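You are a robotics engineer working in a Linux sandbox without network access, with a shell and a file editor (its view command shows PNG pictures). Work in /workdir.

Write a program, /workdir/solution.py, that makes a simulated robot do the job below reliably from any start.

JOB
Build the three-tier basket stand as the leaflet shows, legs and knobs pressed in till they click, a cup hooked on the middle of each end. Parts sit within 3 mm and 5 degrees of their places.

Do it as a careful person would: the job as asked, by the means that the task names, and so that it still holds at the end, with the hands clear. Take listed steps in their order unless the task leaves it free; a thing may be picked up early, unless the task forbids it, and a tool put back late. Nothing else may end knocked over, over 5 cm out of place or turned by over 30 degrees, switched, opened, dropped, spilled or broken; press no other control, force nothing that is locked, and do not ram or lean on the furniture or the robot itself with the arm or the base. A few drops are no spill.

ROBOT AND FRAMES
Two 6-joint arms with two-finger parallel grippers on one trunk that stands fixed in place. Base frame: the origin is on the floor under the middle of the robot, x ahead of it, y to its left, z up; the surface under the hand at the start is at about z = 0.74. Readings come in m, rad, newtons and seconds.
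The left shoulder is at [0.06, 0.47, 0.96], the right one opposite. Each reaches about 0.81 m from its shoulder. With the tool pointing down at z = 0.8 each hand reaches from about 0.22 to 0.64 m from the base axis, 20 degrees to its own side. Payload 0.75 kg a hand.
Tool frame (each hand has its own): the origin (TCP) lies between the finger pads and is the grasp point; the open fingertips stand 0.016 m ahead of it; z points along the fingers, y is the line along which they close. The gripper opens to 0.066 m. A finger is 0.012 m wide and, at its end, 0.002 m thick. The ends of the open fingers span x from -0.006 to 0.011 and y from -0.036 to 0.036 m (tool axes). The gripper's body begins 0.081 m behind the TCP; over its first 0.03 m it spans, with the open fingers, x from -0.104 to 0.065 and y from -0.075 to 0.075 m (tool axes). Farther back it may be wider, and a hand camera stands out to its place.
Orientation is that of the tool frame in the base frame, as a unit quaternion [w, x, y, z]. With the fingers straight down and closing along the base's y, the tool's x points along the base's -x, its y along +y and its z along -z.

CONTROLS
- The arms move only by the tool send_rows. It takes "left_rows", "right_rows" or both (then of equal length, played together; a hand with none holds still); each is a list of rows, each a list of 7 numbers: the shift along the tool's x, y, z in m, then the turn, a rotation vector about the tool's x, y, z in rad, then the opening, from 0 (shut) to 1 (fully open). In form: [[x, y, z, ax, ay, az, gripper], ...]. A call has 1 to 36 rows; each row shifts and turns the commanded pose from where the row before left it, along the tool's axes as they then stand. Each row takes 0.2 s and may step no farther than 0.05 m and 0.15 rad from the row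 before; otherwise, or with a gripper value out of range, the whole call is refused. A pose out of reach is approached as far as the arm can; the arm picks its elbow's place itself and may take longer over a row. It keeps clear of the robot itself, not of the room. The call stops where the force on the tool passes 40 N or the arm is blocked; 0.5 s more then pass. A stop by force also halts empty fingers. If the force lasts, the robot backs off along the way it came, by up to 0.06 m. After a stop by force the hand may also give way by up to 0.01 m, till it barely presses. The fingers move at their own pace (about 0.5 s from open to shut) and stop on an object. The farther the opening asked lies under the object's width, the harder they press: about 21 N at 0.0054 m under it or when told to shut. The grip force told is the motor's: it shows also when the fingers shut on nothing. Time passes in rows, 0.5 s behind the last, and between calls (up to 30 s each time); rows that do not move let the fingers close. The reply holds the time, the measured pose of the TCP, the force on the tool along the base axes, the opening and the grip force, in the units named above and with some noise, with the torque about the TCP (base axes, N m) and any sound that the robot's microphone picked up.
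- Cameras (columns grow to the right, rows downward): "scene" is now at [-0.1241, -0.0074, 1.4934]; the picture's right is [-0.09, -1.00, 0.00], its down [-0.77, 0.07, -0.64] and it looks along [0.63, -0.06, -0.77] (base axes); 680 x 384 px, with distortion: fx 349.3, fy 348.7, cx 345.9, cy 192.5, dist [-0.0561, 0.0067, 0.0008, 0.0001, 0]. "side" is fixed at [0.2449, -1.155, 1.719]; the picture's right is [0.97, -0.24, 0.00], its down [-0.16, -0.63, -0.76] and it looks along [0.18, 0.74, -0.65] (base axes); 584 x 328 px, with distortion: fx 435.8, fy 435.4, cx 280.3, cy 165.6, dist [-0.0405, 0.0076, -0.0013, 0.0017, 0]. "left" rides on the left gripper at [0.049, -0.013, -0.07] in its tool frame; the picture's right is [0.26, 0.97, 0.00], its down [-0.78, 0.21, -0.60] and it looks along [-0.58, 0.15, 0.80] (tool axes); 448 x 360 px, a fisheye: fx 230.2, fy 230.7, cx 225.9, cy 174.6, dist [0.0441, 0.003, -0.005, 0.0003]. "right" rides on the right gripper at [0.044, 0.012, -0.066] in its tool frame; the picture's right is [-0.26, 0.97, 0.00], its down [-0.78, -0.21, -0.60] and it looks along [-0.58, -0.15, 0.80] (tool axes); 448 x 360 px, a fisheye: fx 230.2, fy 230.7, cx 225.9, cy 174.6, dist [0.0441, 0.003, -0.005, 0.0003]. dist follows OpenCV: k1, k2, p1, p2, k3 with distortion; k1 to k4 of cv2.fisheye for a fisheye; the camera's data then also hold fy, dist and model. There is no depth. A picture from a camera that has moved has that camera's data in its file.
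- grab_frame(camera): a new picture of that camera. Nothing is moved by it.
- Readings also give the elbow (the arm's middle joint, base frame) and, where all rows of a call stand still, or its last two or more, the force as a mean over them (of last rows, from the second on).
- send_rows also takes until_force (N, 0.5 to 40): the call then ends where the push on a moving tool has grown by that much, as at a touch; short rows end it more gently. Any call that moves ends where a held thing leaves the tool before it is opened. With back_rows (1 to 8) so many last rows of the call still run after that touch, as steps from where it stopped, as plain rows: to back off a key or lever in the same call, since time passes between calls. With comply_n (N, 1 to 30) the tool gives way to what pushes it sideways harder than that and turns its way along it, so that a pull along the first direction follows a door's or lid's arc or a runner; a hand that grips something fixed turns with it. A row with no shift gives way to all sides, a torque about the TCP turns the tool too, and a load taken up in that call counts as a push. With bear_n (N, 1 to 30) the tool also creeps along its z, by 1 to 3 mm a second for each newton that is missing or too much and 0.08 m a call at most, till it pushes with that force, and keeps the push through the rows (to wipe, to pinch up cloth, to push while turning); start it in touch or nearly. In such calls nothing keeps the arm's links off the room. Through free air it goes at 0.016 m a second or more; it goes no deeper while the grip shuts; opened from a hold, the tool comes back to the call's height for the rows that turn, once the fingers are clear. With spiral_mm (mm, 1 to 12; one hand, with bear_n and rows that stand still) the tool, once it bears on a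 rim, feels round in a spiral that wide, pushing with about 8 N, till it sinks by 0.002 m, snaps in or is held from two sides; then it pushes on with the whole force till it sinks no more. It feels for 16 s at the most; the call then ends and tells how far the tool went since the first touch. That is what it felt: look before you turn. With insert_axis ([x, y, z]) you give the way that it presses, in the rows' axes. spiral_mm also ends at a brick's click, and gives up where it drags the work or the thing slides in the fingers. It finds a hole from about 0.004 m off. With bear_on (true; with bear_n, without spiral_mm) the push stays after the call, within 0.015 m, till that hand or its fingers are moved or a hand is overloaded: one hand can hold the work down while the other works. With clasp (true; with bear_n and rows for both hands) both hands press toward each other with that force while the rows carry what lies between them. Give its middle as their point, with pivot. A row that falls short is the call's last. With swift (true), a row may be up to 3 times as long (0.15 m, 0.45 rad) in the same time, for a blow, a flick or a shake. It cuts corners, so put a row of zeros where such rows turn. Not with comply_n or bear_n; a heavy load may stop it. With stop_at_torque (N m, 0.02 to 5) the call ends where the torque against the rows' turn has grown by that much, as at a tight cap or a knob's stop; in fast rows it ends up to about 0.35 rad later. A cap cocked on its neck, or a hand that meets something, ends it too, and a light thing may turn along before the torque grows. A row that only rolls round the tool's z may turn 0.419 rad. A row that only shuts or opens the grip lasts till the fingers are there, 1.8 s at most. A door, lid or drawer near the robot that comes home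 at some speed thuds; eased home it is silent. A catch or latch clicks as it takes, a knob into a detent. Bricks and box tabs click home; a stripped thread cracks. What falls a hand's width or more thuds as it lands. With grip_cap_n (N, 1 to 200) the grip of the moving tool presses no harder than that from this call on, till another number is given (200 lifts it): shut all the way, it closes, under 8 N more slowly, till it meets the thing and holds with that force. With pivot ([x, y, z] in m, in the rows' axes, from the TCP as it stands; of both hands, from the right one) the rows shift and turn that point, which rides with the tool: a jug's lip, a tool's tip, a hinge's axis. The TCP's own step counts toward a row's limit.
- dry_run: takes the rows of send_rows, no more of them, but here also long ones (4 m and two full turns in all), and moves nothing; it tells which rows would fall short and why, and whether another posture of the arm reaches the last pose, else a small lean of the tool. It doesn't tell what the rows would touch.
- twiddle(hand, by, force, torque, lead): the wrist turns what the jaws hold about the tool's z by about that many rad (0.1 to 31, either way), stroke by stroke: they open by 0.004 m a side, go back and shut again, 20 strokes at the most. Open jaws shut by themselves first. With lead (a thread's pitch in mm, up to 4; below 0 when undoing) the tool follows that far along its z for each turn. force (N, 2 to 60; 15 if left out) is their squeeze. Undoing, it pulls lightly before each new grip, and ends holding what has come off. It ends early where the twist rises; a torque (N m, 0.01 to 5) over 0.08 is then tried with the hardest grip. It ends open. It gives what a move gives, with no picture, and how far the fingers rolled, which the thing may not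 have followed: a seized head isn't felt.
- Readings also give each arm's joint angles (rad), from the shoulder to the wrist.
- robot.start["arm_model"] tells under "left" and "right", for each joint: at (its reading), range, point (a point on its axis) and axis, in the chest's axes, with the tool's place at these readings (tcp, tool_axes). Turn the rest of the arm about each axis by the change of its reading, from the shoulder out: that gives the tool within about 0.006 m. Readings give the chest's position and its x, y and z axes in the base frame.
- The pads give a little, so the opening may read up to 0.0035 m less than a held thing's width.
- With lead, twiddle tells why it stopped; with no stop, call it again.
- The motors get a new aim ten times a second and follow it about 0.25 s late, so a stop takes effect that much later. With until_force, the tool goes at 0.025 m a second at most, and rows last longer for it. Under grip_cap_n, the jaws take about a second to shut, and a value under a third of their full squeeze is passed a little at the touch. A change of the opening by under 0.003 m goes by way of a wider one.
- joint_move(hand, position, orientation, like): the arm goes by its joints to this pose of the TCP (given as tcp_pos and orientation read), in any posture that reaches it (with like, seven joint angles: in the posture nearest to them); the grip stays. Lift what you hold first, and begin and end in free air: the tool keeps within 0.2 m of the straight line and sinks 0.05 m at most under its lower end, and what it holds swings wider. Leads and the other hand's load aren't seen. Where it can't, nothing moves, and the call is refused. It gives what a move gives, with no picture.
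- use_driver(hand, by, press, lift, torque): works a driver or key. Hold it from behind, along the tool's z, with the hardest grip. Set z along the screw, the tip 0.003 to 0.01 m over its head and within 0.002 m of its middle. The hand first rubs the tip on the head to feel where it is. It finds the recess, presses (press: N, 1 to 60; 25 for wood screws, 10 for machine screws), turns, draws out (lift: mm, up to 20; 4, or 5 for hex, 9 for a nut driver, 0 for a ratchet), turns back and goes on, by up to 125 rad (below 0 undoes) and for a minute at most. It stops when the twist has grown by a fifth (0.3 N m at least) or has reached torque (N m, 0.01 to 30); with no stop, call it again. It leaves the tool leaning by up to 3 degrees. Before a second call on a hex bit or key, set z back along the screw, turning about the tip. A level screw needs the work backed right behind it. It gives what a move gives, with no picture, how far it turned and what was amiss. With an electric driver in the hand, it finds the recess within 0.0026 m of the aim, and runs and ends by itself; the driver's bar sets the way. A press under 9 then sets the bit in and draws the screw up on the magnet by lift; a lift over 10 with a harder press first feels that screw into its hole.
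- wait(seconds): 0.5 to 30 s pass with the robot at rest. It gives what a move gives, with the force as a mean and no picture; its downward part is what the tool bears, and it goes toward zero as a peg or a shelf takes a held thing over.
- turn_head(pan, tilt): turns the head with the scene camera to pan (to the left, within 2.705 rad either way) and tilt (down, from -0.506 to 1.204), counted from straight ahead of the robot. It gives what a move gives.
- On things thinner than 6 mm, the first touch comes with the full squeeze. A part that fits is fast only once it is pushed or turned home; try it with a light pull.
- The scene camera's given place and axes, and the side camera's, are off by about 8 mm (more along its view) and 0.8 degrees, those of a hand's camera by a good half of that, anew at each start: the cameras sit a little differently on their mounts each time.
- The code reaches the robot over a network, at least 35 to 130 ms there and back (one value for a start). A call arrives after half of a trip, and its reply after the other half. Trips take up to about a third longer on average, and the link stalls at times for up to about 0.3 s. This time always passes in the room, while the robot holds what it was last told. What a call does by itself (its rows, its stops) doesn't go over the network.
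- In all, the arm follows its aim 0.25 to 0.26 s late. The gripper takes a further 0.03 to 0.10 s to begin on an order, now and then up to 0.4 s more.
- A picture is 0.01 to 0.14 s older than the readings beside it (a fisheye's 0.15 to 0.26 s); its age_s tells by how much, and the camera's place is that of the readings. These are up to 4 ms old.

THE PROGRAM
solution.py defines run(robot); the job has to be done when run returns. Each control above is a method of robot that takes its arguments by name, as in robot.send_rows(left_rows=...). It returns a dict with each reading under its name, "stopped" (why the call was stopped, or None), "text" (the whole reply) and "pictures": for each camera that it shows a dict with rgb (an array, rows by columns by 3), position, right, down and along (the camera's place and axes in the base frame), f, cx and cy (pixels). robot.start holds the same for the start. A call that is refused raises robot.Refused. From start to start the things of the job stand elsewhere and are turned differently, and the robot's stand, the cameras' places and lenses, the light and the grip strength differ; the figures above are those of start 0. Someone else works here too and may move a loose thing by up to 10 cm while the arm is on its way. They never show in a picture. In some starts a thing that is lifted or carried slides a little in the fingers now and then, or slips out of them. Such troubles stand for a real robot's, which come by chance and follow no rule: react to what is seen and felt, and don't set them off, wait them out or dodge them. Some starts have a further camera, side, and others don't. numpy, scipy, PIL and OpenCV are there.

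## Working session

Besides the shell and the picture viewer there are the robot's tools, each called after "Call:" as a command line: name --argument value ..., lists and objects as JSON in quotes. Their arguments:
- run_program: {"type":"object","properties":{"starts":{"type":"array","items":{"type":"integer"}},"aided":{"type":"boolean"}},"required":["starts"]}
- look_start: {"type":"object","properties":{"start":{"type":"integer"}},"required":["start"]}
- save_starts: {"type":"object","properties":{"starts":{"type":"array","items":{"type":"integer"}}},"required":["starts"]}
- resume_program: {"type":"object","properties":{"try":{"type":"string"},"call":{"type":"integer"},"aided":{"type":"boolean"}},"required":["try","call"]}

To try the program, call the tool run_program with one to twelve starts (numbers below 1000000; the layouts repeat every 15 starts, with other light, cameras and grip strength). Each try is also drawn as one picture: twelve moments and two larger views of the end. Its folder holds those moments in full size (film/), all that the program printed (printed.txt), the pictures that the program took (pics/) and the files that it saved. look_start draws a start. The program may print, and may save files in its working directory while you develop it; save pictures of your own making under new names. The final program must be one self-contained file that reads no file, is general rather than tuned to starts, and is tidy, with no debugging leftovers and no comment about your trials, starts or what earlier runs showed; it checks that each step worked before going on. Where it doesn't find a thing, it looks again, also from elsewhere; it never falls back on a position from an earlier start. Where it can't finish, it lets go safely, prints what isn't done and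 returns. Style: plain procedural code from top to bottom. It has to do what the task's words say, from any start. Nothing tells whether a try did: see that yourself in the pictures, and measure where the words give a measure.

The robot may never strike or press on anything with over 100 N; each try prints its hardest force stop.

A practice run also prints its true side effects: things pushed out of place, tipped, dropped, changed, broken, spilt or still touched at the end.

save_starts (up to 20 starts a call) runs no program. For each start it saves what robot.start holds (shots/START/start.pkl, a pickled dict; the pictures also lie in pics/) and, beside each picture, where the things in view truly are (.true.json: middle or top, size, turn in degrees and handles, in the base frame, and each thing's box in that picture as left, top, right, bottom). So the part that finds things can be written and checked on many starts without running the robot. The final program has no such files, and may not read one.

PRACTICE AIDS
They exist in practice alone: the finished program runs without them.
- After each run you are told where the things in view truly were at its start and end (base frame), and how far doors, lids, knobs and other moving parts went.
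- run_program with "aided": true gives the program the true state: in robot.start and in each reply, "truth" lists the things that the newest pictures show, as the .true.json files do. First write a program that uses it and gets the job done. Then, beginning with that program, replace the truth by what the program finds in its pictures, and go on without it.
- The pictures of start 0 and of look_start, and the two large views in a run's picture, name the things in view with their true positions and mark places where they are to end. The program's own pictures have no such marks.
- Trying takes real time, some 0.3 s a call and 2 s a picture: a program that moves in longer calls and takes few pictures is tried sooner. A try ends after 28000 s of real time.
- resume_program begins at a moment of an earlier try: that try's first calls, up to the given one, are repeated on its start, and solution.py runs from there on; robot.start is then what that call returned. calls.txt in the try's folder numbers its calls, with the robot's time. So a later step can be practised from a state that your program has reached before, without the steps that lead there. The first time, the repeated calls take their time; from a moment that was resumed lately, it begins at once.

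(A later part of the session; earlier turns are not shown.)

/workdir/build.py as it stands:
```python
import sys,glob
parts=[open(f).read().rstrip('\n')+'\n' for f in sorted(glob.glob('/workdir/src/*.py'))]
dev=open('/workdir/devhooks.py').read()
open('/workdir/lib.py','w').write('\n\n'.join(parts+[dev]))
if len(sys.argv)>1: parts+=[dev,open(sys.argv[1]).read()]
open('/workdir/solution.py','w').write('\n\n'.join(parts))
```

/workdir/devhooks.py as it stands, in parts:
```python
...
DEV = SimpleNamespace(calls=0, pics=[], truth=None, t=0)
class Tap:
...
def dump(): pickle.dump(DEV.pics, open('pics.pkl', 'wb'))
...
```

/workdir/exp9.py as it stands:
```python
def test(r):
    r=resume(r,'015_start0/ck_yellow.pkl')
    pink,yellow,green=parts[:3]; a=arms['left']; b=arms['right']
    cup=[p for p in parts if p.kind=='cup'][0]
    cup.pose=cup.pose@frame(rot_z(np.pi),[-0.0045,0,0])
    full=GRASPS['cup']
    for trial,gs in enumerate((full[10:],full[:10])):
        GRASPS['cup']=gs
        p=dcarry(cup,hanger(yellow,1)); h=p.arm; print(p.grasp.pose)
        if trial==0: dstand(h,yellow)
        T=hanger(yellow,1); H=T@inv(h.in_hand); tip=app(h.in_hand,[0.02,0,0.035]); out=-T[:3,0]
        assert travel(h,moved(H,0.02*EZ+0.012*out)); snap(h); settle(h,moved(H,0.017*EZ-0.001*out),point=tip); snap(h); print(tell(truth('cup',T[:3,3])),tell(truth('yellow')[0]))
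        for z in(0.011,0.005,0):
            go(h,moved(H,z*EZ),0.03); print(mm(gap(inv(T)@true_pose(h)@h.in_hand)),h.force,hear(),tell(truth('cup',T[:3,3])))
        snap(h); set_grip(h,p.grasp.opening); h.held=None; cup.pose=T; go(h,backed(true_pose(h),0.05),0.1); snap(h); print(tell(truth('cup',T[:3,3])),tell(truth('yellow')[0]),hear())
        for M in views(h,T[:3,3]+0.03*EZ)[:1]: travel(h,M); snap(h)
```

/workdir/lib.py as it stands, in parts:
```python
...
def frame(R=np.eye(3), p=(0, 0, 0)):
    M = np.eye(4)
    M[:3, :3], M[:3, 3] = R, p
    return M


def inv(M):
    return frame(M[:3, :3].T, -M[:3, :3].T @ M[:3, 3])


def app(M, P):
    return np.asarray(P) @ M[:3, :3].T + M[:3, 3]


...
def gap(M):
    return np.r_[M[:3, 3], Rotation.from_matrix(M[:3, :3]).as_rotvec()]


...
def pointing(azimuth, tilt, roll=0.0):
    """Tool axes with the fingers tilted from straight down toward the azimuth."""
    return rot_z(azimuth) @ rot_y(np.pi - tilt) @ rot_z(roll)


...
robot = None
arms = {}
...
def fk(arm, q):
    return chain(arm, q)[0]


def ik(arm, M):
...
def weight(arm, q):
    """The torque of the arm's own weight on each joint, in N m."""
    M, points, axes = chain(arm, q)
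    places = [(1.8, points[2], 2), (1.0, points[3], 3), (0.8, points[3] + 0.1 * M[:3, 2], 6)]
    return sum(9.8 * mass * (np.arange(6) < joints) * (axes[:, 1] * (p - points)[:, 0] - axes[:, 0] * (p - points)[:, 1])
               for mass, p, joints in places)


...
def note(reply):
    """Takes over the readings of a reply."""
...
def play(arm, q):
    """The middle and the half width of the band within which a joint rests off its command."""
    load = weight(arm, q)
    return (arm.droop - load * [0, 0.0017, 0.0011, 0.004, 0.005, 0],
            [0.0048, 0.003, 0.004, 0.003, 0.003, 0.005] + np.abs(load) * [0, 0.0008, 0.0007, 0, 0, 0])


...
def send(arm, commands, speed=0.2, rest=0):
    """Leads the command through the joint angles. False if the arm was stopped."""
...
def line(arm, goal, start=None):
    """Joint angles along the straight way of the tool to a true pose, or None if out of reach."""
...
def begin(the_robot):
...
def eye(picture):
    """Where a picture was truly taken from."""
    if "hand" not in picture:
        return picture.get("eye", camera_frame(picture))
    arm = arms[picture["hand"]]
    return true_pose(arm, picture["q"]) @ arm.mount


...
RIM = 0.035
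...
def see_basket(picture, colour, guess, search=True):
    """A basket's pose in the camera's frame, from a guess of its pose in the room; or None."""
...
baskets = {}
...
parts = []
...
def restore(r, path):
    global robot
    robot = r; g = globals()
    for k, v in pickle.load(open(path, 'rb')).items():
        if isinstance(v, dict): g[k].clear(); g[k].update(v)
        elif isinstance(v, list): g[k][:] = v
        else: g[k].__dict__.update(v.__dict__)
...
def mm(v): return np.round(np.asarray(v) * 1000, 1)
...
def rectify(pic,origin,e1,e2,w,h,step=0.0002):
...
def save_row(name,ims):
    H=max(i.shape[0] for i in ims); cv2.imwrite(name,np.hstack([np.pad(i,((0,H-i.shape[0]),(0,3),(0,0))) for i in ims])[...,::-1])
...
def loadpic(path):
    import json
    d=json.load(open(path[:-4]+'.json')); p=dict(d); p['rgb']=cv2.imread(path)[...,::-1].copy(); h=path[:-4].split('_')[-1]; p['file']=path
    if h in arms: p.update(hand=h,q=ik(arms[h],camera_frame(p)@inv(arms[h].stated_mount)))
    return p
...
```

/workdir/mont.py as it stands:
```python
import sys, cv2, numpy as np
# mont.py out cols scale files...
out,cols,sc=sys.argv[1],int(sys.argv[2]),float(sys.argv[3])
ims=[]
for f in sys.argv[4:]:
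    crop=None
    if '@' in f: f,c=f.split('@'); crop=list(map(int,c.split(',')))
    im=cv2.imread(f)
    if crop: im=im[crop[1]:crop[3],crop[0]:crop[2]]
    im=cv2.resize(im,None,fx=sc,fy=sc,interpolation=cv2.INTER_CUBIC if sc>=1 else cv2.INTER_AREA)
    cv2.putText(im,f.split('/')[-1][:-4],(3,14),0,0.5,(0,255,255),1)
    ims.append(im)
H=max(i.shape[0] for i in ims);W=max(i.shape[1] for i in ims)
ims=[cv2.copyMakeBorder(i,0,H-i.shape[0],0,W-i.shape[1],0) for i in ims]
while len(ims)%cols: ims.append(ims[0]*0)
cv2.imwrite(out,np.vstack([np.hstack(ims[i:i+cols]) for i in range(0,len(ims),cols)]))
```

Call:
resume_program --try "015_start0" --call 178 --aided true

```text
start 0: the program ran to its end; ended at 342 s after 54 calls; force stops 1, the hardest at 42 N; side effects: none; picture: runs/017_start0/film.png
truly, at the start (base frame, m): yellow tier basket middle [0.403, 0.241, 0.766], turned -47.0 degrees; green tier basket middle [0.41, -0.365, 0.766], turned -90.0 degrees; hook-on cup middle [0.508, -0.568, 0.762], turned -168.0 degrees; hook-on cup middle [0.662, 0.276, 0.762], turned -15.0 degrees; push-in leg middle [0.565, 0.035, 0.793], turned -90.0 degrees; push-in leg middle [0.565, 0.082, 0.793], turned -90.0 degrees; push-in leg middle [0.565, 0.129, 0.793], turned -90.0 degrees; push-in leg middle [0.565, 0.176, 0.793], turned -90.0 degrees; push-in leg middle [0.565, -0.255, 0.793], turned -90.0 degrees; push-in leg middle [0.565, -0.302, 0.793], turned -90.0 degrees; push-in leg middle [0.565, -0.349, 0.793], turned -90.0 degrees; push-in leg middle [0.565, -0.396, 0.793], turned -90.0 degrees; corner knob middle [0.597, -0.101, 0.764], turned -159.0 degrees; corner knob middle [0.311, -0.243, 0.764], turned -24.0 degrees; corner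 knob middle [0.448, 0.022, 0.764], turned -152.0 degrees; corner knob middle [0.401, -0.062, 0.764], turned 9.0 degrees
truly, at the end (base frame, m): yellow tier basket middle [0.505, -0.102, 0.862], turned -88.0 degrees; green tier basket middle [0.41, -0.365, 0.766], turned -90.0 degrees; hook-on cup middle [0.512, -0.252, 0.771], turned -88.0 degrees; hook-on cup middle [0.662, 0.276, 0.762], turned -15.0 degrees; push-in leg middle [0.441, -0.014, 0.815], turned -88.0 degrees; push-in leg middle [0.565, 0.082, 0.793], turned -90.0 degrees; push-in leg middle [0.565, 0.129, 0.793], turned -90.0 degrees; push-in leg middle [0.565, 0.176, 0.793], turned -90.0 degrees; push-in leg middle [0.569, -0.19, 0.815], turned 16.0 degrees; push-in leg middle [0.448, -0.195, 0.815], turned -6.0 degrees; push-in leg middle [0.565, -0.396, 0.793], turned -90.0 degrees; corner knob middle [0.311, -0.243, 0.764], turned -24.0 degrees; corner knob middle [0.448, 0.022, 0.764], turned -152.0 degrees; corner knob middle [0.401, -0.062, 0.764], turned 9.0 degrees; pink tier basket middle [0.505, -0.102, 0.766], turned -88.0 degrees; basket stand work board middle [0.46, -0.11, 0.751], turned -90.0 degrees
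plan right cost 0.43 tilt 0.00 [-0.2  0.6  1.6 -0.   0.9  1.1] [ 0.5  0.6  1.3 -0.   1.3  0.4] 0.0s
The right arm was stopped: stopped in row 2 (right hand): the force on the tool passed its limit at 42 N (the readings are from after the stop); the commanded pose is now the measured one
opening 0.0089
[[-0.  1.  0.  0.]
 [ 1.  0. -0. -0.]
 [-0.  0. -1.  0.]
 [ 0.  0.  0.  1.]]
sight yellow [84, 0, 5] [-0.3  0.2  0.6  5.7 -1.6  1.1]
hook-o [0.507, -0.254, 0.873] yaw -88 tilt 1 z [0.85, 0.896] yellow [0.503, -0.124, 0.862] yaw -88 tilt 0 z [0.844, 0.879]
[-0.8  0.3 11.3 -4.   1.6  3. ] [-0.2  0.6  1.4] [] hook-o [0.51, -0.255, 0.868] yaw -88 tilt 1 z [0.845, 0.892]
[-0.6  1.6  2.  12.   3.9 -0.4] [-3.  -0.9  0.7] [] hook-o [0.509, -0.255, 0.859] yaw -88 tilt 1 z [0.836, 0.882]
[ 0.2 -0.9  2.1  0.1 -0.5 -0.1] [ 3.5  1.5 -1.2] [] hook-o [0.512, -0.254, 0.859] yaw -88 tilt 1 z [0.836, 0.882]
hook-o [0.512, -0.252, 0.771] yaw -88 tilt 0 z [0.749, 0.794] yellow [0.505, -0.102, 0.862] yaw -88 tilt 0 z [0.844, 0.879] ['thud']
plan right cost 0.69 tilt 0.20 [ 0.4  0.6  1.4  0.2  1.1 -1.3] [ 0.4  0.6  1.4  0.2  1.1 -1.3] 0.0s
opening 0.0
[[-1.   0.   0.2  0. ]
 [ 0.   1.   0.   0. ]
 [-0.2  0.  -1.   0. ]
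 [ 0.   0.   0.   1. ]]
hook-o [0.512, -0.252, 0.771] yaw -88 tilt 0 z [0.749, 0.794] yellow [0.505, -0.102, 0.862] yaw -88 tilt 0 z [0.844, 0.879]
[-3.7  0.   9.6  2.9  0.6 -0.9] [-1.4  0.   0.6] [] hook-o [0.512, -0.252, 0.771] yaw -88 tilt 0 z [0.749, 0.794]
[-0.7 -0.3  6.  -4.3 -4.1  1.9] [ 0.4 -0.1  1.1] [] hook-o [0.512, -0.252, 0.771] yaw -88 tilt 0 z [0.749, 0.794]
[-0.7 -1.4  0.2 -3.8  1.3 -6. ] [0.6 0.2 0.7] [] hook-o [0.512, -0.252, 0.771] yaw -88 tilt 0 z [0.749, 0.794]
hook-o [0.512, -0.252, 0.771] yaw -88 tilt 0 z [0.749, 0.794] yellow [0.505, -0.102, 0.862] yaw -88 tilt 0 z [0.844, 0.879] []
```

```bash
cd /workdir && python3 mont.py tmp/m.png 4 0.9 $(ls runs/017_start0/pics/*_right.png | tail -15 | sed -n '1,2p;4,8p;10,14p')
```

```text
(no output)
```

View /workdir/tmp/m.png

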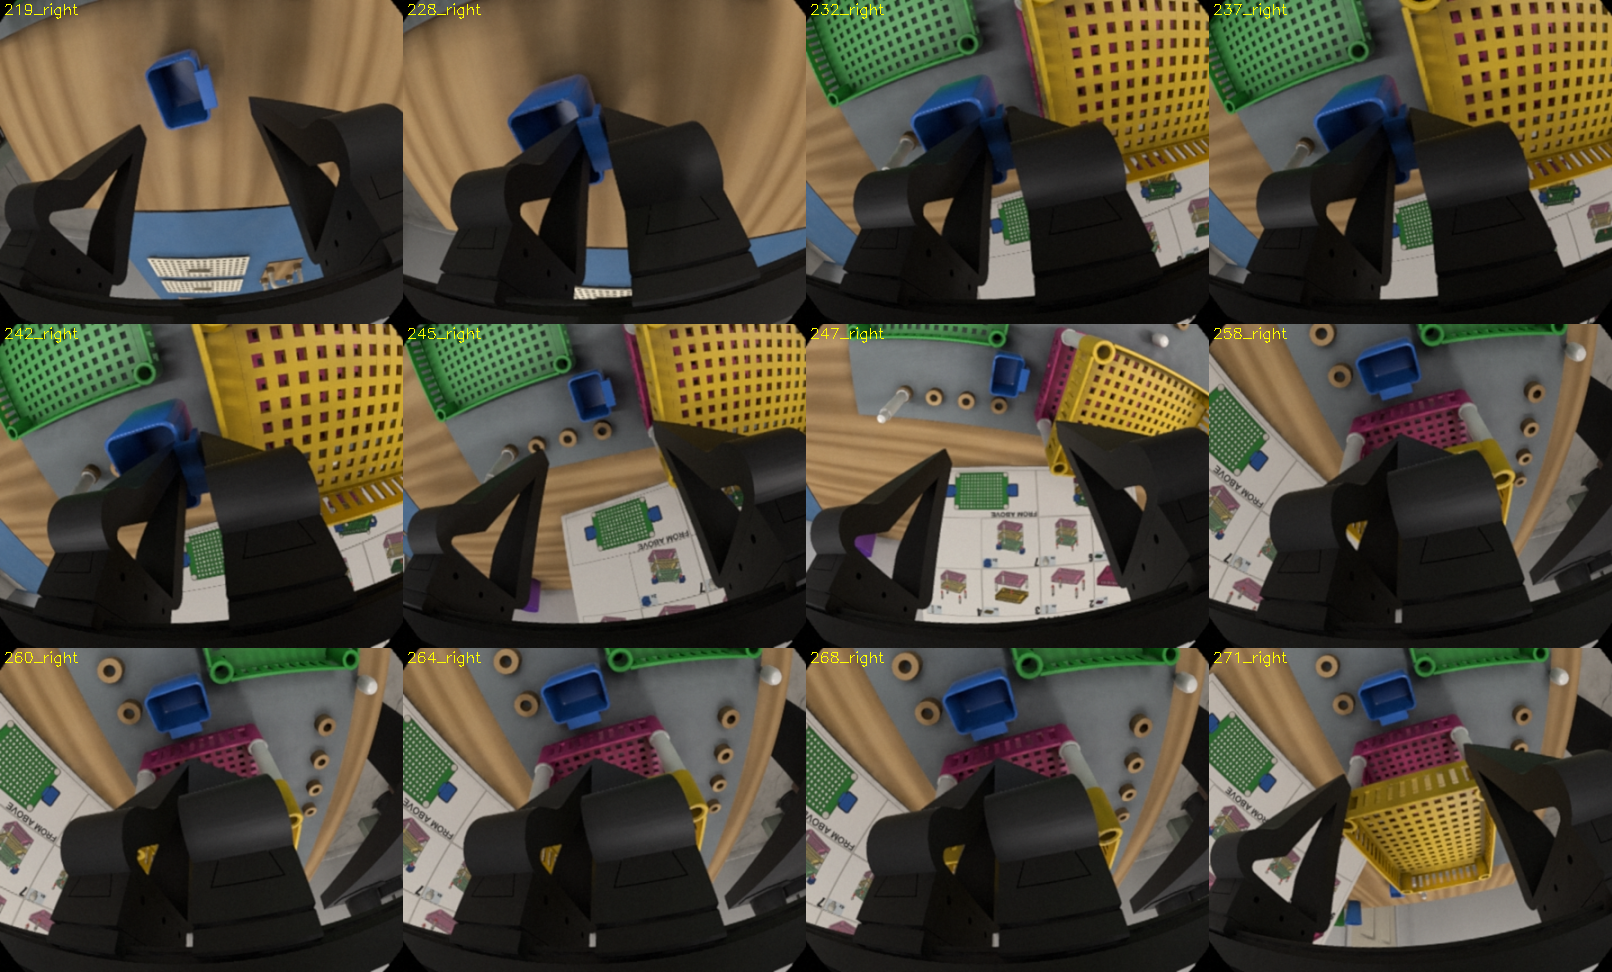

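```bash
cd /workdir && sed -i 's/\[-0.0045,0,0\]/[0.004,0,0]/' exp9.py && python3 build.py exp9.py
```

```text
(no output)
```

Call:
resume_program --try "015_start0" --call 178 --aided true

```text
start 0: the program ran to its end; ended at 344 s after 53 calls; force stops 0; side effects: none; picture: runs/018_start0/film.png
truly, at the start (base frame, m): yellow tier basket middle [0.403, 0.241, 0.766], turned -47.0 degrees; green tier basket middle [0.41, -0.365, 0.766], turned -90.0 degrees; hook-on cup middle [0.508, -0.568, 0.762], turned -168.0 degrees; hook-on cup middle [0.662, 0.276, 0.762], turned -15.0 degrees; push-in leg middle [0.565, 0.035, 0.793], turned -90.0 degrees; push-in leg middle [0.565, 0.082, 0.793], turned -90.0 degrees; push-in leg middle [0.565, 0.129, 0.793], turned -90.0 degrees; push-in leg middle [0.565, 0.176, 0.793], turned -90.0 degrees; push-in leg middle [0.565, -0.255, 0.793], turned -90.0 degrees; push-in leg middle [0.565, -0.302, 0.793], turned -90.0 degrees; push-in leg middle [0.565, -0.349, 0.793], turned -90.0 degrees; push-in leg middle [0.565, -0.396, 0.793], turned -90.0 degrees; corner knob middle [0.597, -0.101, 0.764], turned -159.0 degrees; corner knob middle [0.311, -0.243, 0.764], turned -24.0 degrees; corner knob middle [0.448, 0.022, 0.764], turned -152.0 degrees; corner knob middle [0.401, -0.062, 0.764], turned 9.0 degrees
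truly, at the end (base frame, m): yellow tier basket middle [0.503, -0.122, 0.862], turned -88.0 degrees; green tier basket middle [0.41, -0.365, 0.766], turned -90.0 degrees; hook-on cup middle [0.507, -0.24, 0.774], turned -89.0 degrees; hook-on cup middle [0.662, 0.276, 0.762], turned -15.0 degrees; push-in leg middle [0.439, -0.034, 0.815], turned -88.0 degrees; push-in leg middle [0.565, 0.082, 0.793], turned -90.0 degrees; push-in leg middle [0.565, 0.129, 0.793], turned -90.0 degrees; push-in leg middle [0.565, 0.176, 0.793], turned -90.0 degrees; push-in leg middle [0.566, -0.211, 0.815], turned 16.0 degrees; push-in leg middle [0.446, -0.215, 0.815], turned -7.0 degrees; push-in leg middle [0.565, -0.396, 0.793], turned -90.0 degrees; corner knob middle [0.311, -0.243, 0.764], turned -24.0 degrees; corner knob middle [0.448, 0.022, 0.764], turned -152.0 degrees; corner knob middle [0.401, -0.062, 0.764], turned 9.0 degrees; pink tier basket middle [0.503, -0.122, 0.766], turned -88.0 degrees; basket stand work board middle [0.46, -0.11, 0.751], turned -90.0 degrees
plan right cost 0.42 tilt 0.00 [-0.2  0.6  1.6 -0.   0.9  1.1] [ 0.5  0.6  1.3 -0.   1.3  0.4] 0.0s
opening 0.042
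[[-0.  1.  0.  0.]
 [ 1.  0. -0. -0.]
 [-0.  0. -1.  0.]
 [ 0.  0.  0.  1.]]
sight yellow [64, 1, 5] [-0.4  0.6  0.8  5.2 -0.6  1.5]
hook-o [0.511, -0.237, 0.877] yaw -88 tilt 1 z [0.854, 0.9] yellow [0.503, -0.122, 0.862] yaw -88 tilt 0 z [0.844, 0.879]
[ 0.2 -1.5 13.4 -5.  -2.2 -2.1] [2.5 1.6 9.3] [] hook-o [0.51, -0.239, 0.871] yaw -88 tilt 0 z [0.849, 0.894]
[  0.3  -2.5  12.3 -14.8  -6.6   0.6] [ 0.5 -1.2 13.5] [] hook-o [0.51, -0.238, 0.871] yaw -88 tilt 2 z [0.848, 0.894]
[-5.4 -2.7  3.1 -3.   9.5 -5. ] [-5.  -4.7 20.3] [] hook-o [0.51, -0.241, 0.867] yaw -88 tilt 13 z [0.84, 0.894]
hook-o [0.507, -0.24, 0.774] yaw -89 tilt 7 z [0.749, 0.799] yellow [0.503, -0.122, 0.862] yaw -88 tilt 0 z [0.844, 0.879] []
plan right cost 0.69 tilt 0.20 [ 0.4  0.6  1.4  0.2  1.1 -1.3] [ 0.4  0.6  1.4  0.2  1.1 -1.3] 0.0s
opening 0.0
[[-1.   0.   0.2  0. ]
 [ 0.   1.   0.   0. ]
 [-0.2  0.  -1.   0. ]
 [ 0.   0.   0.   1. ]]
hook-o [0.507, -0.24, 0.774] yaw -89 tilt 7 z [0.749, 0.799] yellow [0.503, -0.122, 0.862] yaw -88 tilt 0 z [0.844, 0.879]
[-3.   0.5  9.   1.8 -0.9 -3.6] [-1.4 -0.9  1.4] [] hook-o [0.507, -0.24, 0.774] yaw -89 tilt 7 z [0.749, 0.799]
[-0.9 -2.3  6.4 -5.1 -2.7 -6.8] [-2.9 -1.   0.4] [] hook-o [0.507, -0.24, 0.774] yaw -89 tilt 7 z [0.749, 0.799]
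[ 0.2 -0.9  1.1 -5.7 -3.   2.4] [ 0.6 -0.5  1.8] [] hook-o [0.507, -0.24, 0.774] yaw -89 tilt 7 z [0.749, 0.799]
hook-o [0.507, -0.24, 0.774] yaw -89 tilt 7 z [0.749, 0.799] yellow [0.503, -0.122, 0.862] yaw -88 tilt 0 z [0.844, 0.879] []
```

```bash
cd /workdir && python3 mont.py tmp/m.png 4 0.9 $(ls runs/018_start0/pics/*_right.png | tail -15 | sed -n '1,2p;5,8p;10,15p')
```

```text
(no output)
```

View /workdir/tmp/m.png

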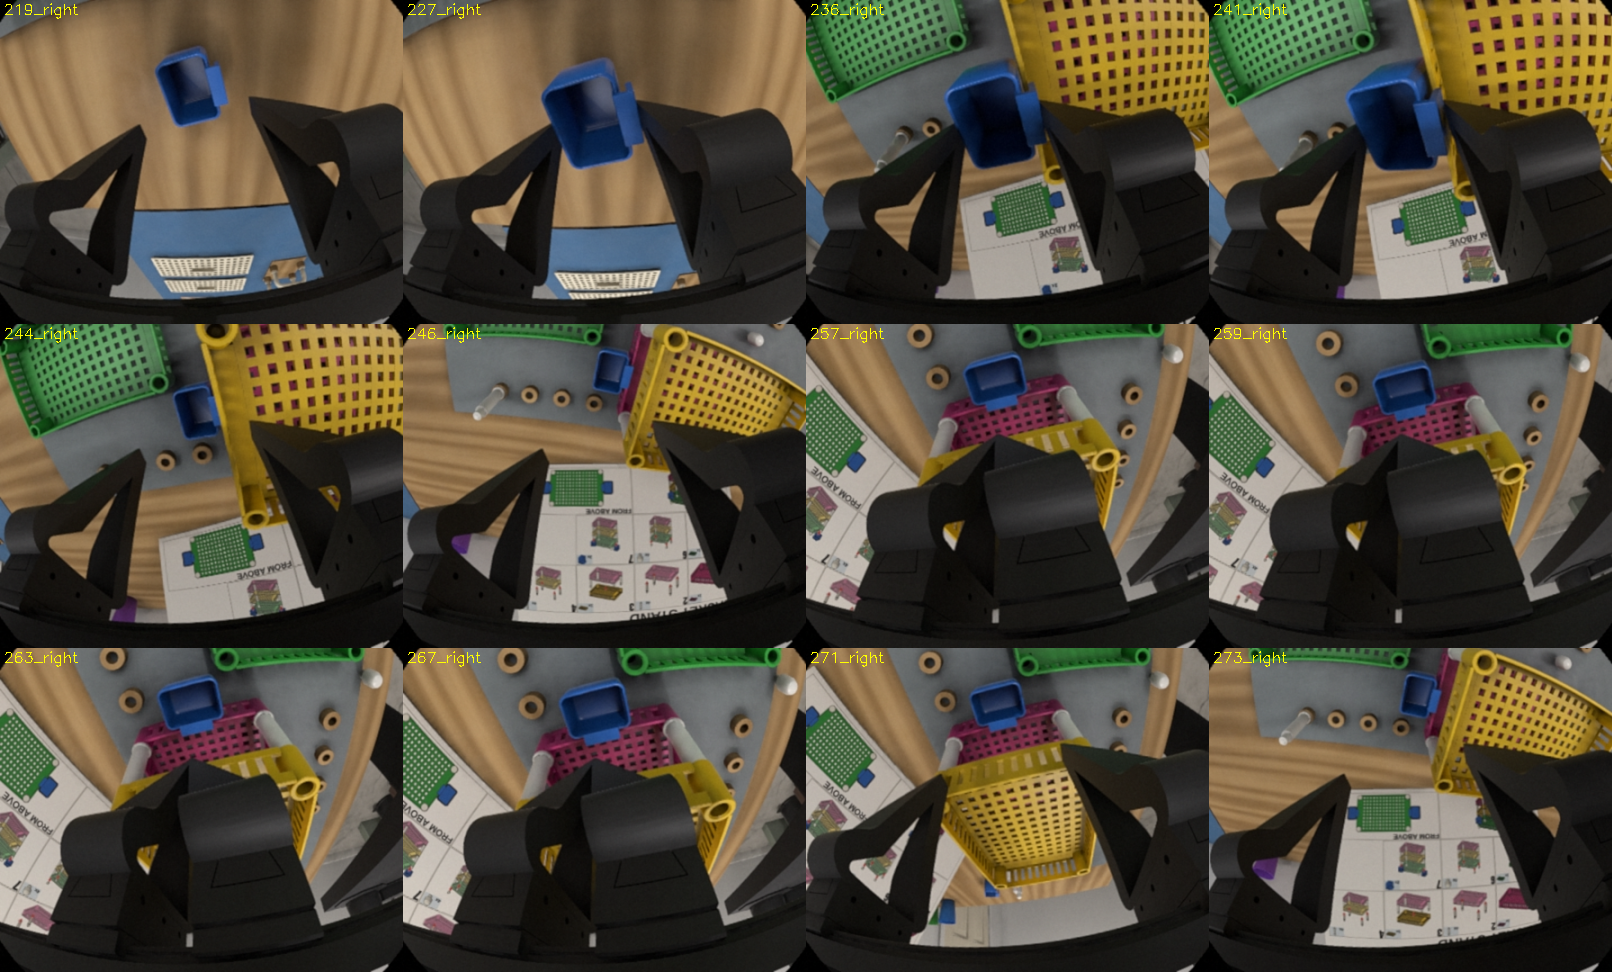

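```bash
cd /workdir && cat > an1.py <<'EOF'
from lib import *
restore(None,'runs/016_start0/ck_knob.pkl')
L=lambda n,r=18,h='right':loadpic('runs/%03d_start0/pics/%03d_%s.png'%(r,n,h))
ims=[]
for pic,g,x in((L(244),parts[1].pose,0.095),(L(241),parts[1].pose,0.095),(L(176,13,'left'),baskets['yellow'],-0.095)):
    s=see_basket(pic,'yellow',g); M=eye(pic)@s.pose; print(s.count,mm(gap(inv(g)@M)))
    im=rectify(pic,app(M,[x,0,RIM]),M[:3,0]*np.sign(x),M[:3,1]*np.sign(x),0.02,0.075,0.00016)
    for xx in(0.095,0.1005): u=int((xx-0.075)/0.00016); im[::8,u]=(255,0,0)
    ims.append(im)
for pic in(L(236),L(227)):
    ims.append(cv2.resize(pic['rgb'][50:200,130:270],None,fx=4,fy=4,interpolation=cv2.INTER_CUBIC))
save_row('tmp/m.png',ims)
EOF
python3 an1.py
```

```text
[39, 1, 0] [-3.8  1.2  1.5 24.4  1.1  7. ]
[39, 0, 0] [  8.7   0.8  12.5   8.2 132.6   6.9]
[66, 0, 0] [  0.9   1.3   1.1   6.8 -11.6  -3.4]
```

View /workdir/tmp/m.png

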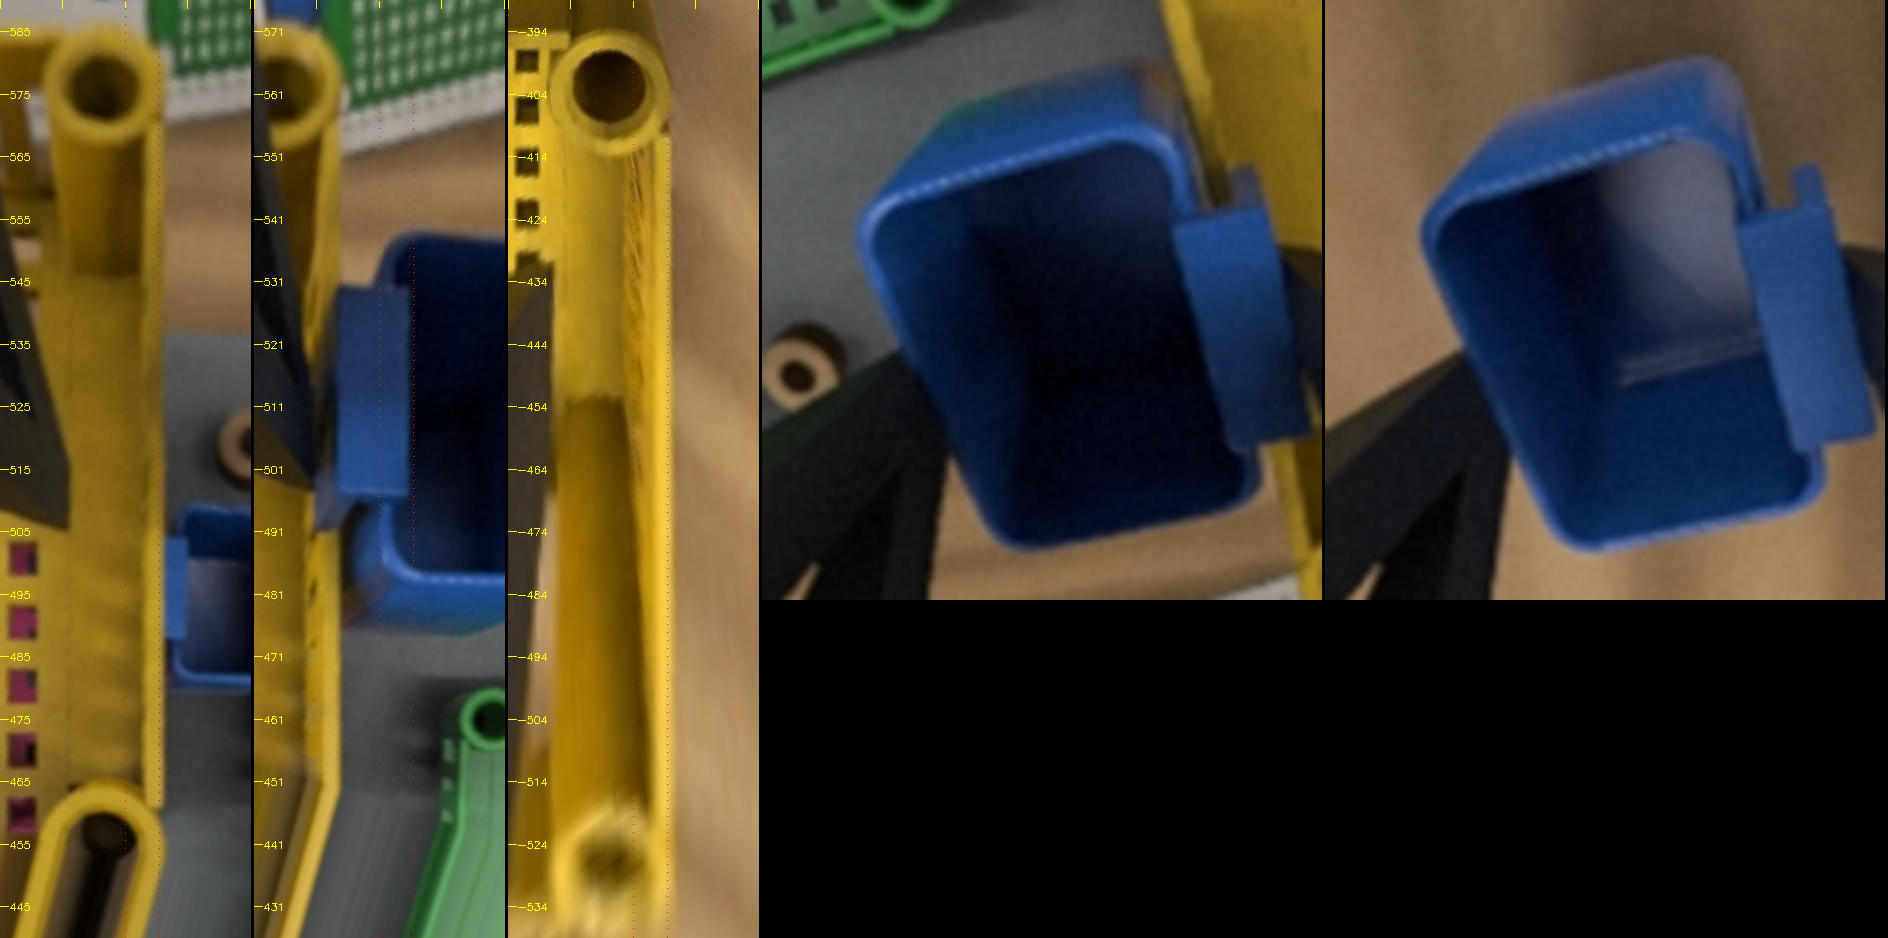

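```bash
cd /workdir
cat > exp10.py <<'EOF'
def test(r):
    r=Tap(r); begin(r); rng=np.random.default_rng(1); log=[]
    def rec(tag):
        for a in arms.values(): log.append((tag,a.name,DEV.t,a.command.copy(),a.q.copy(),np.array(DEV.reply[a.name+'_joint angles'])[[0,1,3,4,5,6]],np.array(DEV.reply[a.name+'_tcp_pos']),a.force.copy()))
    print(DEV.reply['left_joint angles'],DEV.reply['left_orientation'],DEV.reply['left_tcp_pos'])
    for p,az,tilt in(([0.55,0.3,0.98],0.3,0.2),([0.35,0.35,0.9],0.9,0.3),([0.62,0.18,1.08],0.0,0.8)):
        for a in arms.values():
            q=ik(a,frame(pointing(a.side*az,tilt),[p[0],-a.side*p[1],p[2]])); print(q); send(a,[q],0.2,rest=1); a.base=q
        for k in range(22):
            rows={}
            for a in arms.values():
                step=rng.choice([0,0.004,0.01,0.02,0.03,0.04],6)*np.where(rng.random(6)<0.5-6*(a.command-a.base),1,-1)
                c=a.command+step; A=fk(a,a.command); B=fk(a,a.command+step/2); C=fk(a,c)
                rows[a.name+'_rows']=[gap(inv(A)@B).tolist()+[1.0],gap(inv(B)@C).tolist()+[1.0]]; a.command=c
            note(robot.send_rows(**rows)); rec('move')
            note(robot.wait(seconds=0.5)); rec('wait')
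            if k%4==3: note(robot.wait(seconds=4)); rec('long')
    pickle.dump((log,arms),open('log.pkl','wb'))
EOF
python3 build.py exp10.py
```

```text
(no output)
```

Call:
run_program --starts '[0,9]' --aided true

```text
start 0: the program ran to its end; ended at 222 s after 155 calls; force stops 0; side effects: none; picture: runs/019_start0/film.png
truly, at the start (base frame, m): yellow tier basket middle [0.403, 0.241, 0.766], turned -47.0 degrees; green tier basket middle [0.41, -0.365, 0.766], turned -90.0 degrees; hook-on cup middle [0.508, -0.568, 0.762], turned -168.0 degrees; hook-on cup middle [0.662, 0.276, 0.762], turned -15.0 degrees; push-in leg middle [0.565, 0.035, 0.793], turned -90.0 degrees; push-in leg middle [0.565, 0.082, 0.793], turned -90.0 degrees; push-in leg middle [0.565, 0.129, 0.793], turned -90.0 degrees; push-in leg middle [0.565, 0.176, 0.793], turned -90.0 degrees; push-in leg middle [0.565, -0.255, 0.793], turned -90.0 degrees; push-in leg middle [0.565, -0.302, 0.793], turned -90.0 degrees; push-in leg middle [0.565, -0.349, 0.793], turned -90.0 degrees; push-in leg middle [0.565, -0.396, 0.793], turned -90.0 degrees; corner knob middle [0.597, -0.101, 0.764], turned -159.0 degrees; corner knob middle [0.311, -0.243, 0.764], turned -24.0 degrees; corner knob middle [0.448, 0.022, 0.764], turned -152.0 degrees; corner knob middle [0.401, -0.062, 0.764], turned 9.0 degrees
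truly, at the end (base frame, m): yellow tier basket middle [0.403, 0.241, 0.766], turned -47.0 degrees; green tier basket middle [0.41, -0.365, 0.766], turned -90.0 degrees; hook-on cup middle [0.508, -0.568, 0.762], turned -168.0 degrees; hook-on cup middle [0.662, 0.276, 0.762], turned -15.0 degrees; push-in leg middle [0.565, 0.035, 0.793], turned -90.0 degrees; push-in leg middle [0.565, 0.082, 0.793], turned -90.0 degrees; push-in leg middle [0.565, 0.129, 0.793], turned -90.0 degrees; push-in leg middle [0.565, 0.176, 0.793], turned -90.0 degrees; push-in leg middle [0.565, -0.255, 0.793], turned -90.0 degrees; push-in leg middle [0.565, -0.302, 0.793], turned -90.0 degrees; push-in leg middle [0.565, -0.349, 0.793], turned -90.0 degrees; push-in leg middle [0.565, -0.396, 0.793], turned -90.0 degrees; corner knob middle [0.597, -0.101, 0.764], turned -159.0 degrees; corner knob middle [0.311, -0.243, 0.764], turned -24.0 degrees; corner knob middle [0.448, 0.022, 0.764], turned -152.0 degrees; corner knob middle [0.401, -0.062, 0.764], turned 9.0 degrees
[0.717, 0.169, 0.0, 1.41, -0.002, 1.585, 0.714] [-0.007, 0.001, 1.0, 0.008] [0.3652, 0.2046, 1.0439]
[ 0.3  0.4  1.2 -0.   1.3  0. ]
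[ 0.3  0.4  1.2 -0.   1.3  0. ]
[ 0.3 -0.1  2.3  0.3  0.7 -0.8]
[ 0.3 -0.1  2.3  0.3  0.7 -0.8]
[ 0.6  0.6  0.9 -0.5  1.   0.7]
[ 0.6  0.6  0.9 -0.5  1.   0.7]

start 9: the program ran to its end; ended at 223 s after 155 calls; force stops 0; side effects: none; picture: runs/019_start9/film.png
truly, at the start (base frame, m): yellow tier basket middle [0.469, 0.213, 0.766], turned 104.0 degrees; green tier basket middle [0.449, -0.404, 0.766], turned -124.0 degrees; hook-on cup middle [0.639, -0.572, 0.765], turned 105.0 degrees; hook-on cup middle [0.483, 0.038, 0.771], turned 110.0 degrees; push-in leg middle [0.615, -0.015, 0.793], turned -90.0 degrees; push-in leg middle [0.615, 0.032, 0.793], turned -90.0 degrees; push-in leg middle [0.615, 0.079, 0.793], turned -90.0 degrees; push-in leg middle [0.615, 0.126, 0.793], turned -90.0 degrees; push-in leg middle [0.615, -0.305, 0.793], turned -90.0 degrees; push-in leg middle [0.615, -0.352, 0.793], turned -90.0 degrees; push-in leg middle [0.615, -0.399, 0.793], turned -90.0 degrees; push-in leg middle [0.615, -0.446, 0.793], turned -90.0 degrees; corner knob middle [0.448, -0.156, 0.764], turned 0.0 degrees; corner knob middle [0.369, -0.01, 0.764], turned 167.0 degrees; corner knob middle [0.35, 0.056, 0.755], turned 147.0 degrees; corner knob middle [0.454, -0.064, 0.764], turned -144.0 degrees
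truly, at the end (base frame, m): yellow tier basket middle [0.469, 0.213, 0.766], turned 104.0 degrees; green tier basket middle [0.449, -0.404, 0.766], turned -124.0 degrees; hook-on cup middle [0.639, -0.572, 0.765], turned 105.0 degrees; hook-on cup middle [0.483, 0.038, 0.771], turned 110.0 degrees; push-in leg middle [0.615, -0.015, 0.793], turned -90.0 degrees; push-in leg middle [0.615, 0.032, 0.793], turned -90.0 degrees; push-in leg middle [0.615, 0.079, 0.793], turned -90.0 degrees; push-in leg middle [0.615, 0.126, 0.793], turned -90.0 degrees; push-in leg middle [0.615, -0.305, 0.793], turned -90.0 degrees; push-in leg middle [0.615, -0.352, 0.793], turned -90.0 degrees; push-in leg middle [0.615, -0.399, 0.793], turned -90.0 degrees; push-in leg middle [0.615, -0.446, 0.793], turned -90.0 degrees; corner knob middle [0.448, -0.156, 0.764], turned 0.0 degrees; corner knob middle [0.369, -0.01, 0.764], turned 167.0 degrees; corner knob middle [0.35, 0.056, 0.755], turned 147.0 degrees; corner knob middle [0.454, -0.064, 0.764], turned -144.0 degrees
[0.908, 0.304, 0.0, 1.232, 0.0, 1.628, 0.904] [-0.007, 0.002, 1.0, 0.01] [0.3321, 0.1219, 1.0391]
[ 0.3  0.4  1.2 -0.   1.3  0. ]
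[ 0.3  0.4  1.2 -0.   1.3  0. ]
[ 0.3 -0.1  2.3  0.3  0.7 -0.8]
[ 0.3 -0.1  2.3  0.3  0.7 -0.8]
[ 0.6  0.6  0.9 -0.5  1.   0.7]
[ 0.6  0.6  0.9 -0.5  1.   0.7]
```

```bash
cd /workdir && cat > an1.py <<'EOF'
from lib import *
import matplotlib; matplotlib.use('Agg'); import matplotlib.pyplot as plt
fig,ax=plt.subplots(4,6,figsize=(19,10))
for row,(st,h) in enumerate(((0,'left'),(0,'right'),(9,'left'),(9,'right'))):
    log,A=pickle.load(open(f'runs/019_start{st}/log.pkl','rb')); a=A[h]; L=[l for l in log if l[1]==h]
    print(st,h,'q pose - q joints: mean',mm(np.mean([l[4]-l[5] for l in L],0)),'sd',mm(np.std([l[4]-l[5] for l in L],0)),'pos',mm(np.std([fk(a,l[5])[:3,3]-l[6] for l in L],0)))
    k=0;prev=None
    for i,l in enumerate(L):
        if l[0]=='move':
            post=k//22; k+=1
            if k%22!=1:
                for j in range(6): ax[row,j].plot(1000*(L[i+1][4]-prev)[j],1000*(l[3]-L[i+1][4])[j],'o',c='rgb'[post],ms=3)
        prev=l[4]
    print(' creep move->wait',mm(np.std([L[i+1][4]-l[4] for i,l in enumerate(L) if l[0]=='move'],0)),'wait->long',mm(np.std([l[4]-L[i-1][4] for i,l in enumerate(L) if l[0]=='long'],0)),[np.round(weight(a,L[i][4]),1) for i in(10,60,110)])
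for x in ax.ravel(): x.grid()
plt.tight_layout(); plt.savefig('tmp/m.png',dpi=85)
EOF
python3 an1.py
```

```text
Traceback (most recent call last):
  File "/workdir/an1.py", line 2, in <module>
    import matplotlib; matplotlib.use('Agg'); import matplotlib.pyplot as plt
    ^^^^^^^^^^^^^^^^^
ModuleNotFoundError: No module named 'matplotlib'
```

View /workdir/tmp/m.png

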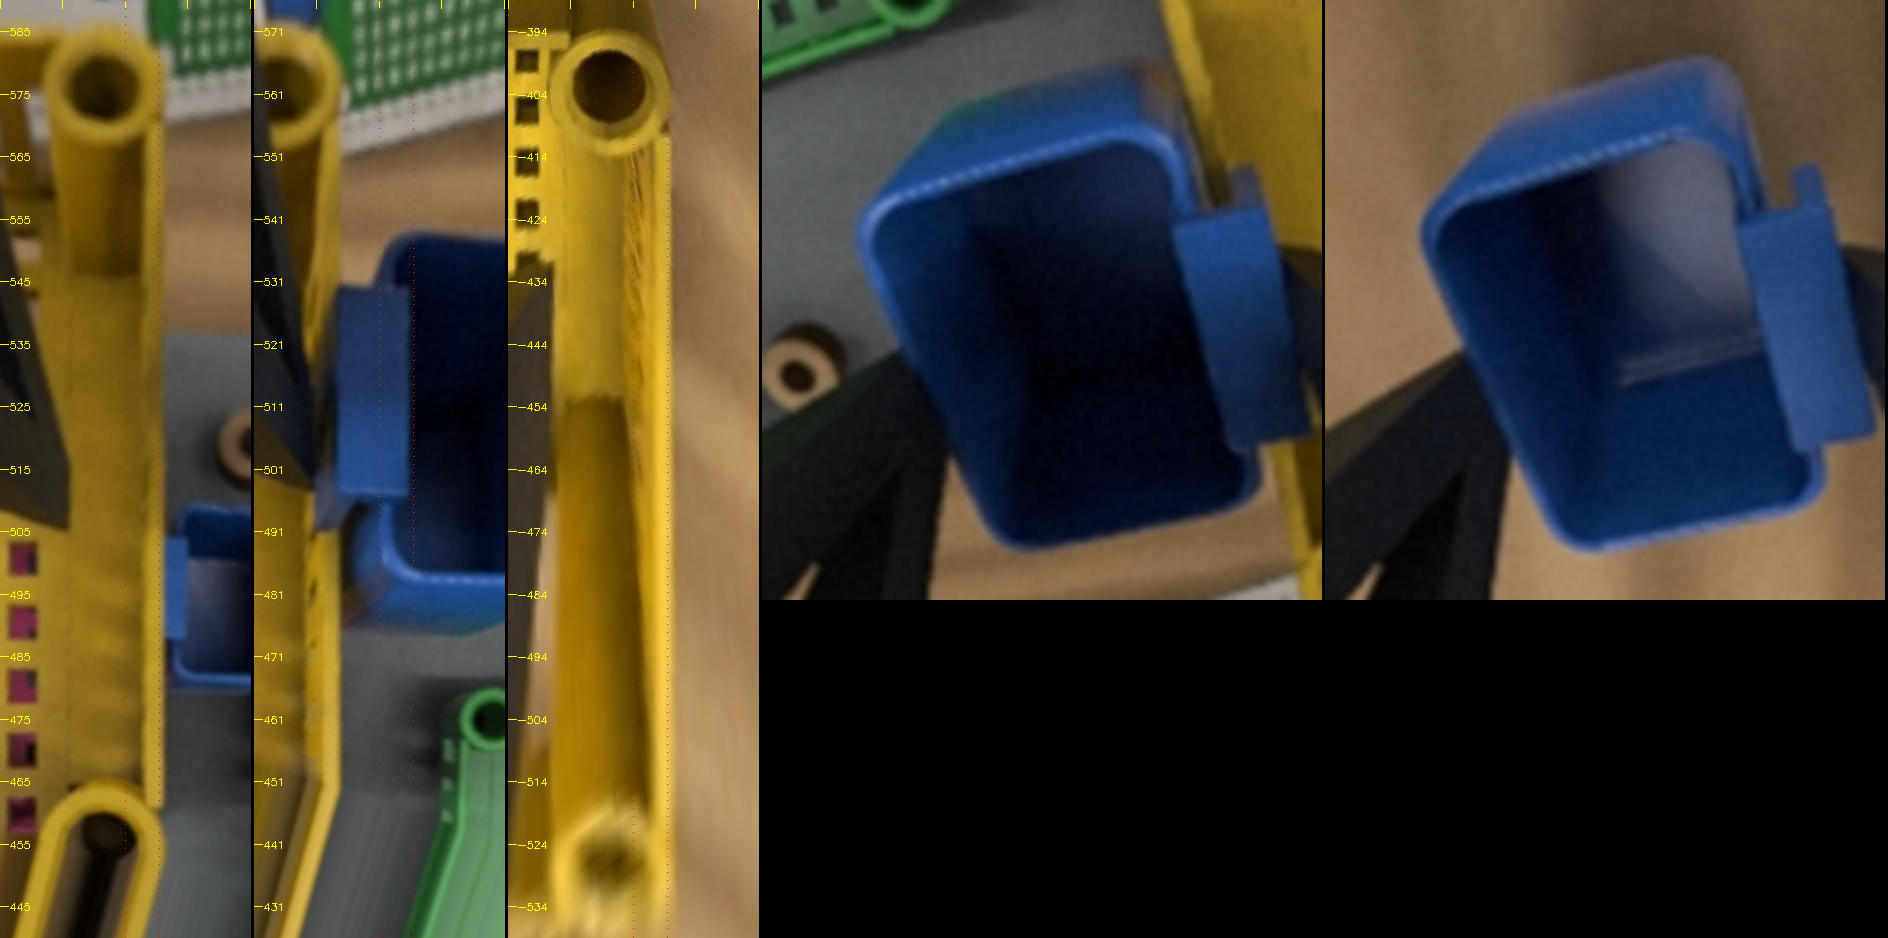

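```bash
cd /workdir && cat > an1.py <<'EOF'
from lib import *
W,H=260,200; im=np.full((4*H,6*W,3),255,np.uint8)
for row,(st,h) in enumerate(((0,'left'),(0,'right'),(9,'left'),(9,'right'))):
    log,A=pickle.load(open(f'runs/019_start{st}/log.pkl','rb')); a=A[h]; L=[l for l in log if l[1]==h]
    print(st,h,'q pose - q joints: mean',mm(np.mean([l[4]-l[5] for l in L],0)),'sd',mm(np.std([l[4]-l[5] for l in L],0)),'pos',mm(np.std([fk(a,l[5])[:3,3]-l[6] for l in L],0)))
    for j in range(6):
        for v in range(-30,21,10): cv2.line(im,(j*W+5,row*H+80-v*4),(j*W+W-5,row*H+80-v*4),(0,0,0) if v==0 else (210,210,210))
        cv2.line(im,(j*W+W//2,row*H),(j*W+W//2,row*H+H),(180,180,180))
    k=0;prev=None
    for i,l in enumerate(L):
        if l[0]=='move':
            post=k//22; k+=1
            if k%22!=1:
                for j in range(6): cv2.circle(im,(int(j*W+W/2+3000*(L[i+1][5]-prev)[j]),int(row*H+80-4000*(l[3]-L[i+1][5])[j])),2,((0,0,255),(0,160,0),(255,0,0))[post],-1)
        prev=l[5]
    print(' creep move->wait',mm(np.std([L[i+1][5]-l[5] for i,l in enumerate(L) if l[0]=='move'],0)),'wait->long',mm(np.std([l[5]-L[i-1][5] for i,l in enumerate(L) if l[0]=='long'],0)),[np.round(weight(a,L[i][4]),1) for i in(10,60,110)])
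cv2.imwrite('tmp/m.png',im)
EOF
python3 an1.py
```

```text
0 left q pose - q joints: mean [ 0.2 -2.5  3.   0.  -1.2  1. ] sd [0.8 1.1 1.7 1.7 1.5 1.8] pos [0.2 0.3 0.4]
 creep move->wait [0.8 1.3 1.8 1.7 2.1 1.2] wait->long [0.5 1.  1.7 0.4 0.7 0. ] [array([ 0. , 11.9,  5.4,  0. ,  0.1,  0. ]), array([ 0. ,  5.1,  4.5, -0.1,  0.2, -0. ]), array([ 0. , 12.8,  5.8,  0.3,  0.5, -0. ])]
0 right q pose - q joints: mean [-0.  -2.7  3.4 -0.1 -1.1  0.8] sd [0.9 1.  1.7 1.6 1.4 1.9] pos [0.2 0.3 0.4]
 creep move->wait [0.6 1.4 1.5 1.1 1.8 1.1] wait->long [0.7 1.2 2.  0.8 0.3 0.7] [array([ 0. , 11.7,  5.5,  0. ,  0.2,  0. ]), array([ 0. ,  5.1,  4.5, -0.1,  0.1,  0. ]), array([ 0. , 13.3,  5.7,  0.4,  0.3,  0. ])]
9 left q pose - q joints: mean [ 0.2 -1.9  2.1 -0.1 -1.1  1. ] sd [0.8 1.  1.5 1.5 1.5 1.5] pos [0.2 0.3 0.4]
 creep move->wait [0.6 1.1 1.6 1.8 1.8 1.1] wait->long [1.  1.3 1.5 0.8 0.7 1.1] [array([ 0. , 11.9,  5.4,  0. ,  0.1,  0. ]), array([ 0. ,  5.1,  4.5, -0.1,  0.2,  0. ]), array([ 0. , 12.9,  5.8,  0.3,  0.5,  0. ])]
9 right q pose - q joints: mean [-0.2 -2.1  2.3 -0.1 -0.8  0.8] sd [0.9 0.9 1.7 1.5 1.6 1.8] pos [0.3 0.3 0.4]
 creep move->wait [0.6 1.  1.8 1.9 2.  1.2] wait->long [1.1 1.3 2.2 1.1 2.5 0.9] [array([ 0. , 11.7,  5.5,  0. ,  0.2,  0. ]), array([ 0. ,  5.1,  4.5, -0.1,  0.2,  0. ]), array([ 0. , 13.3,  5.7,  0.4,  0.4,  0. ])]
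```

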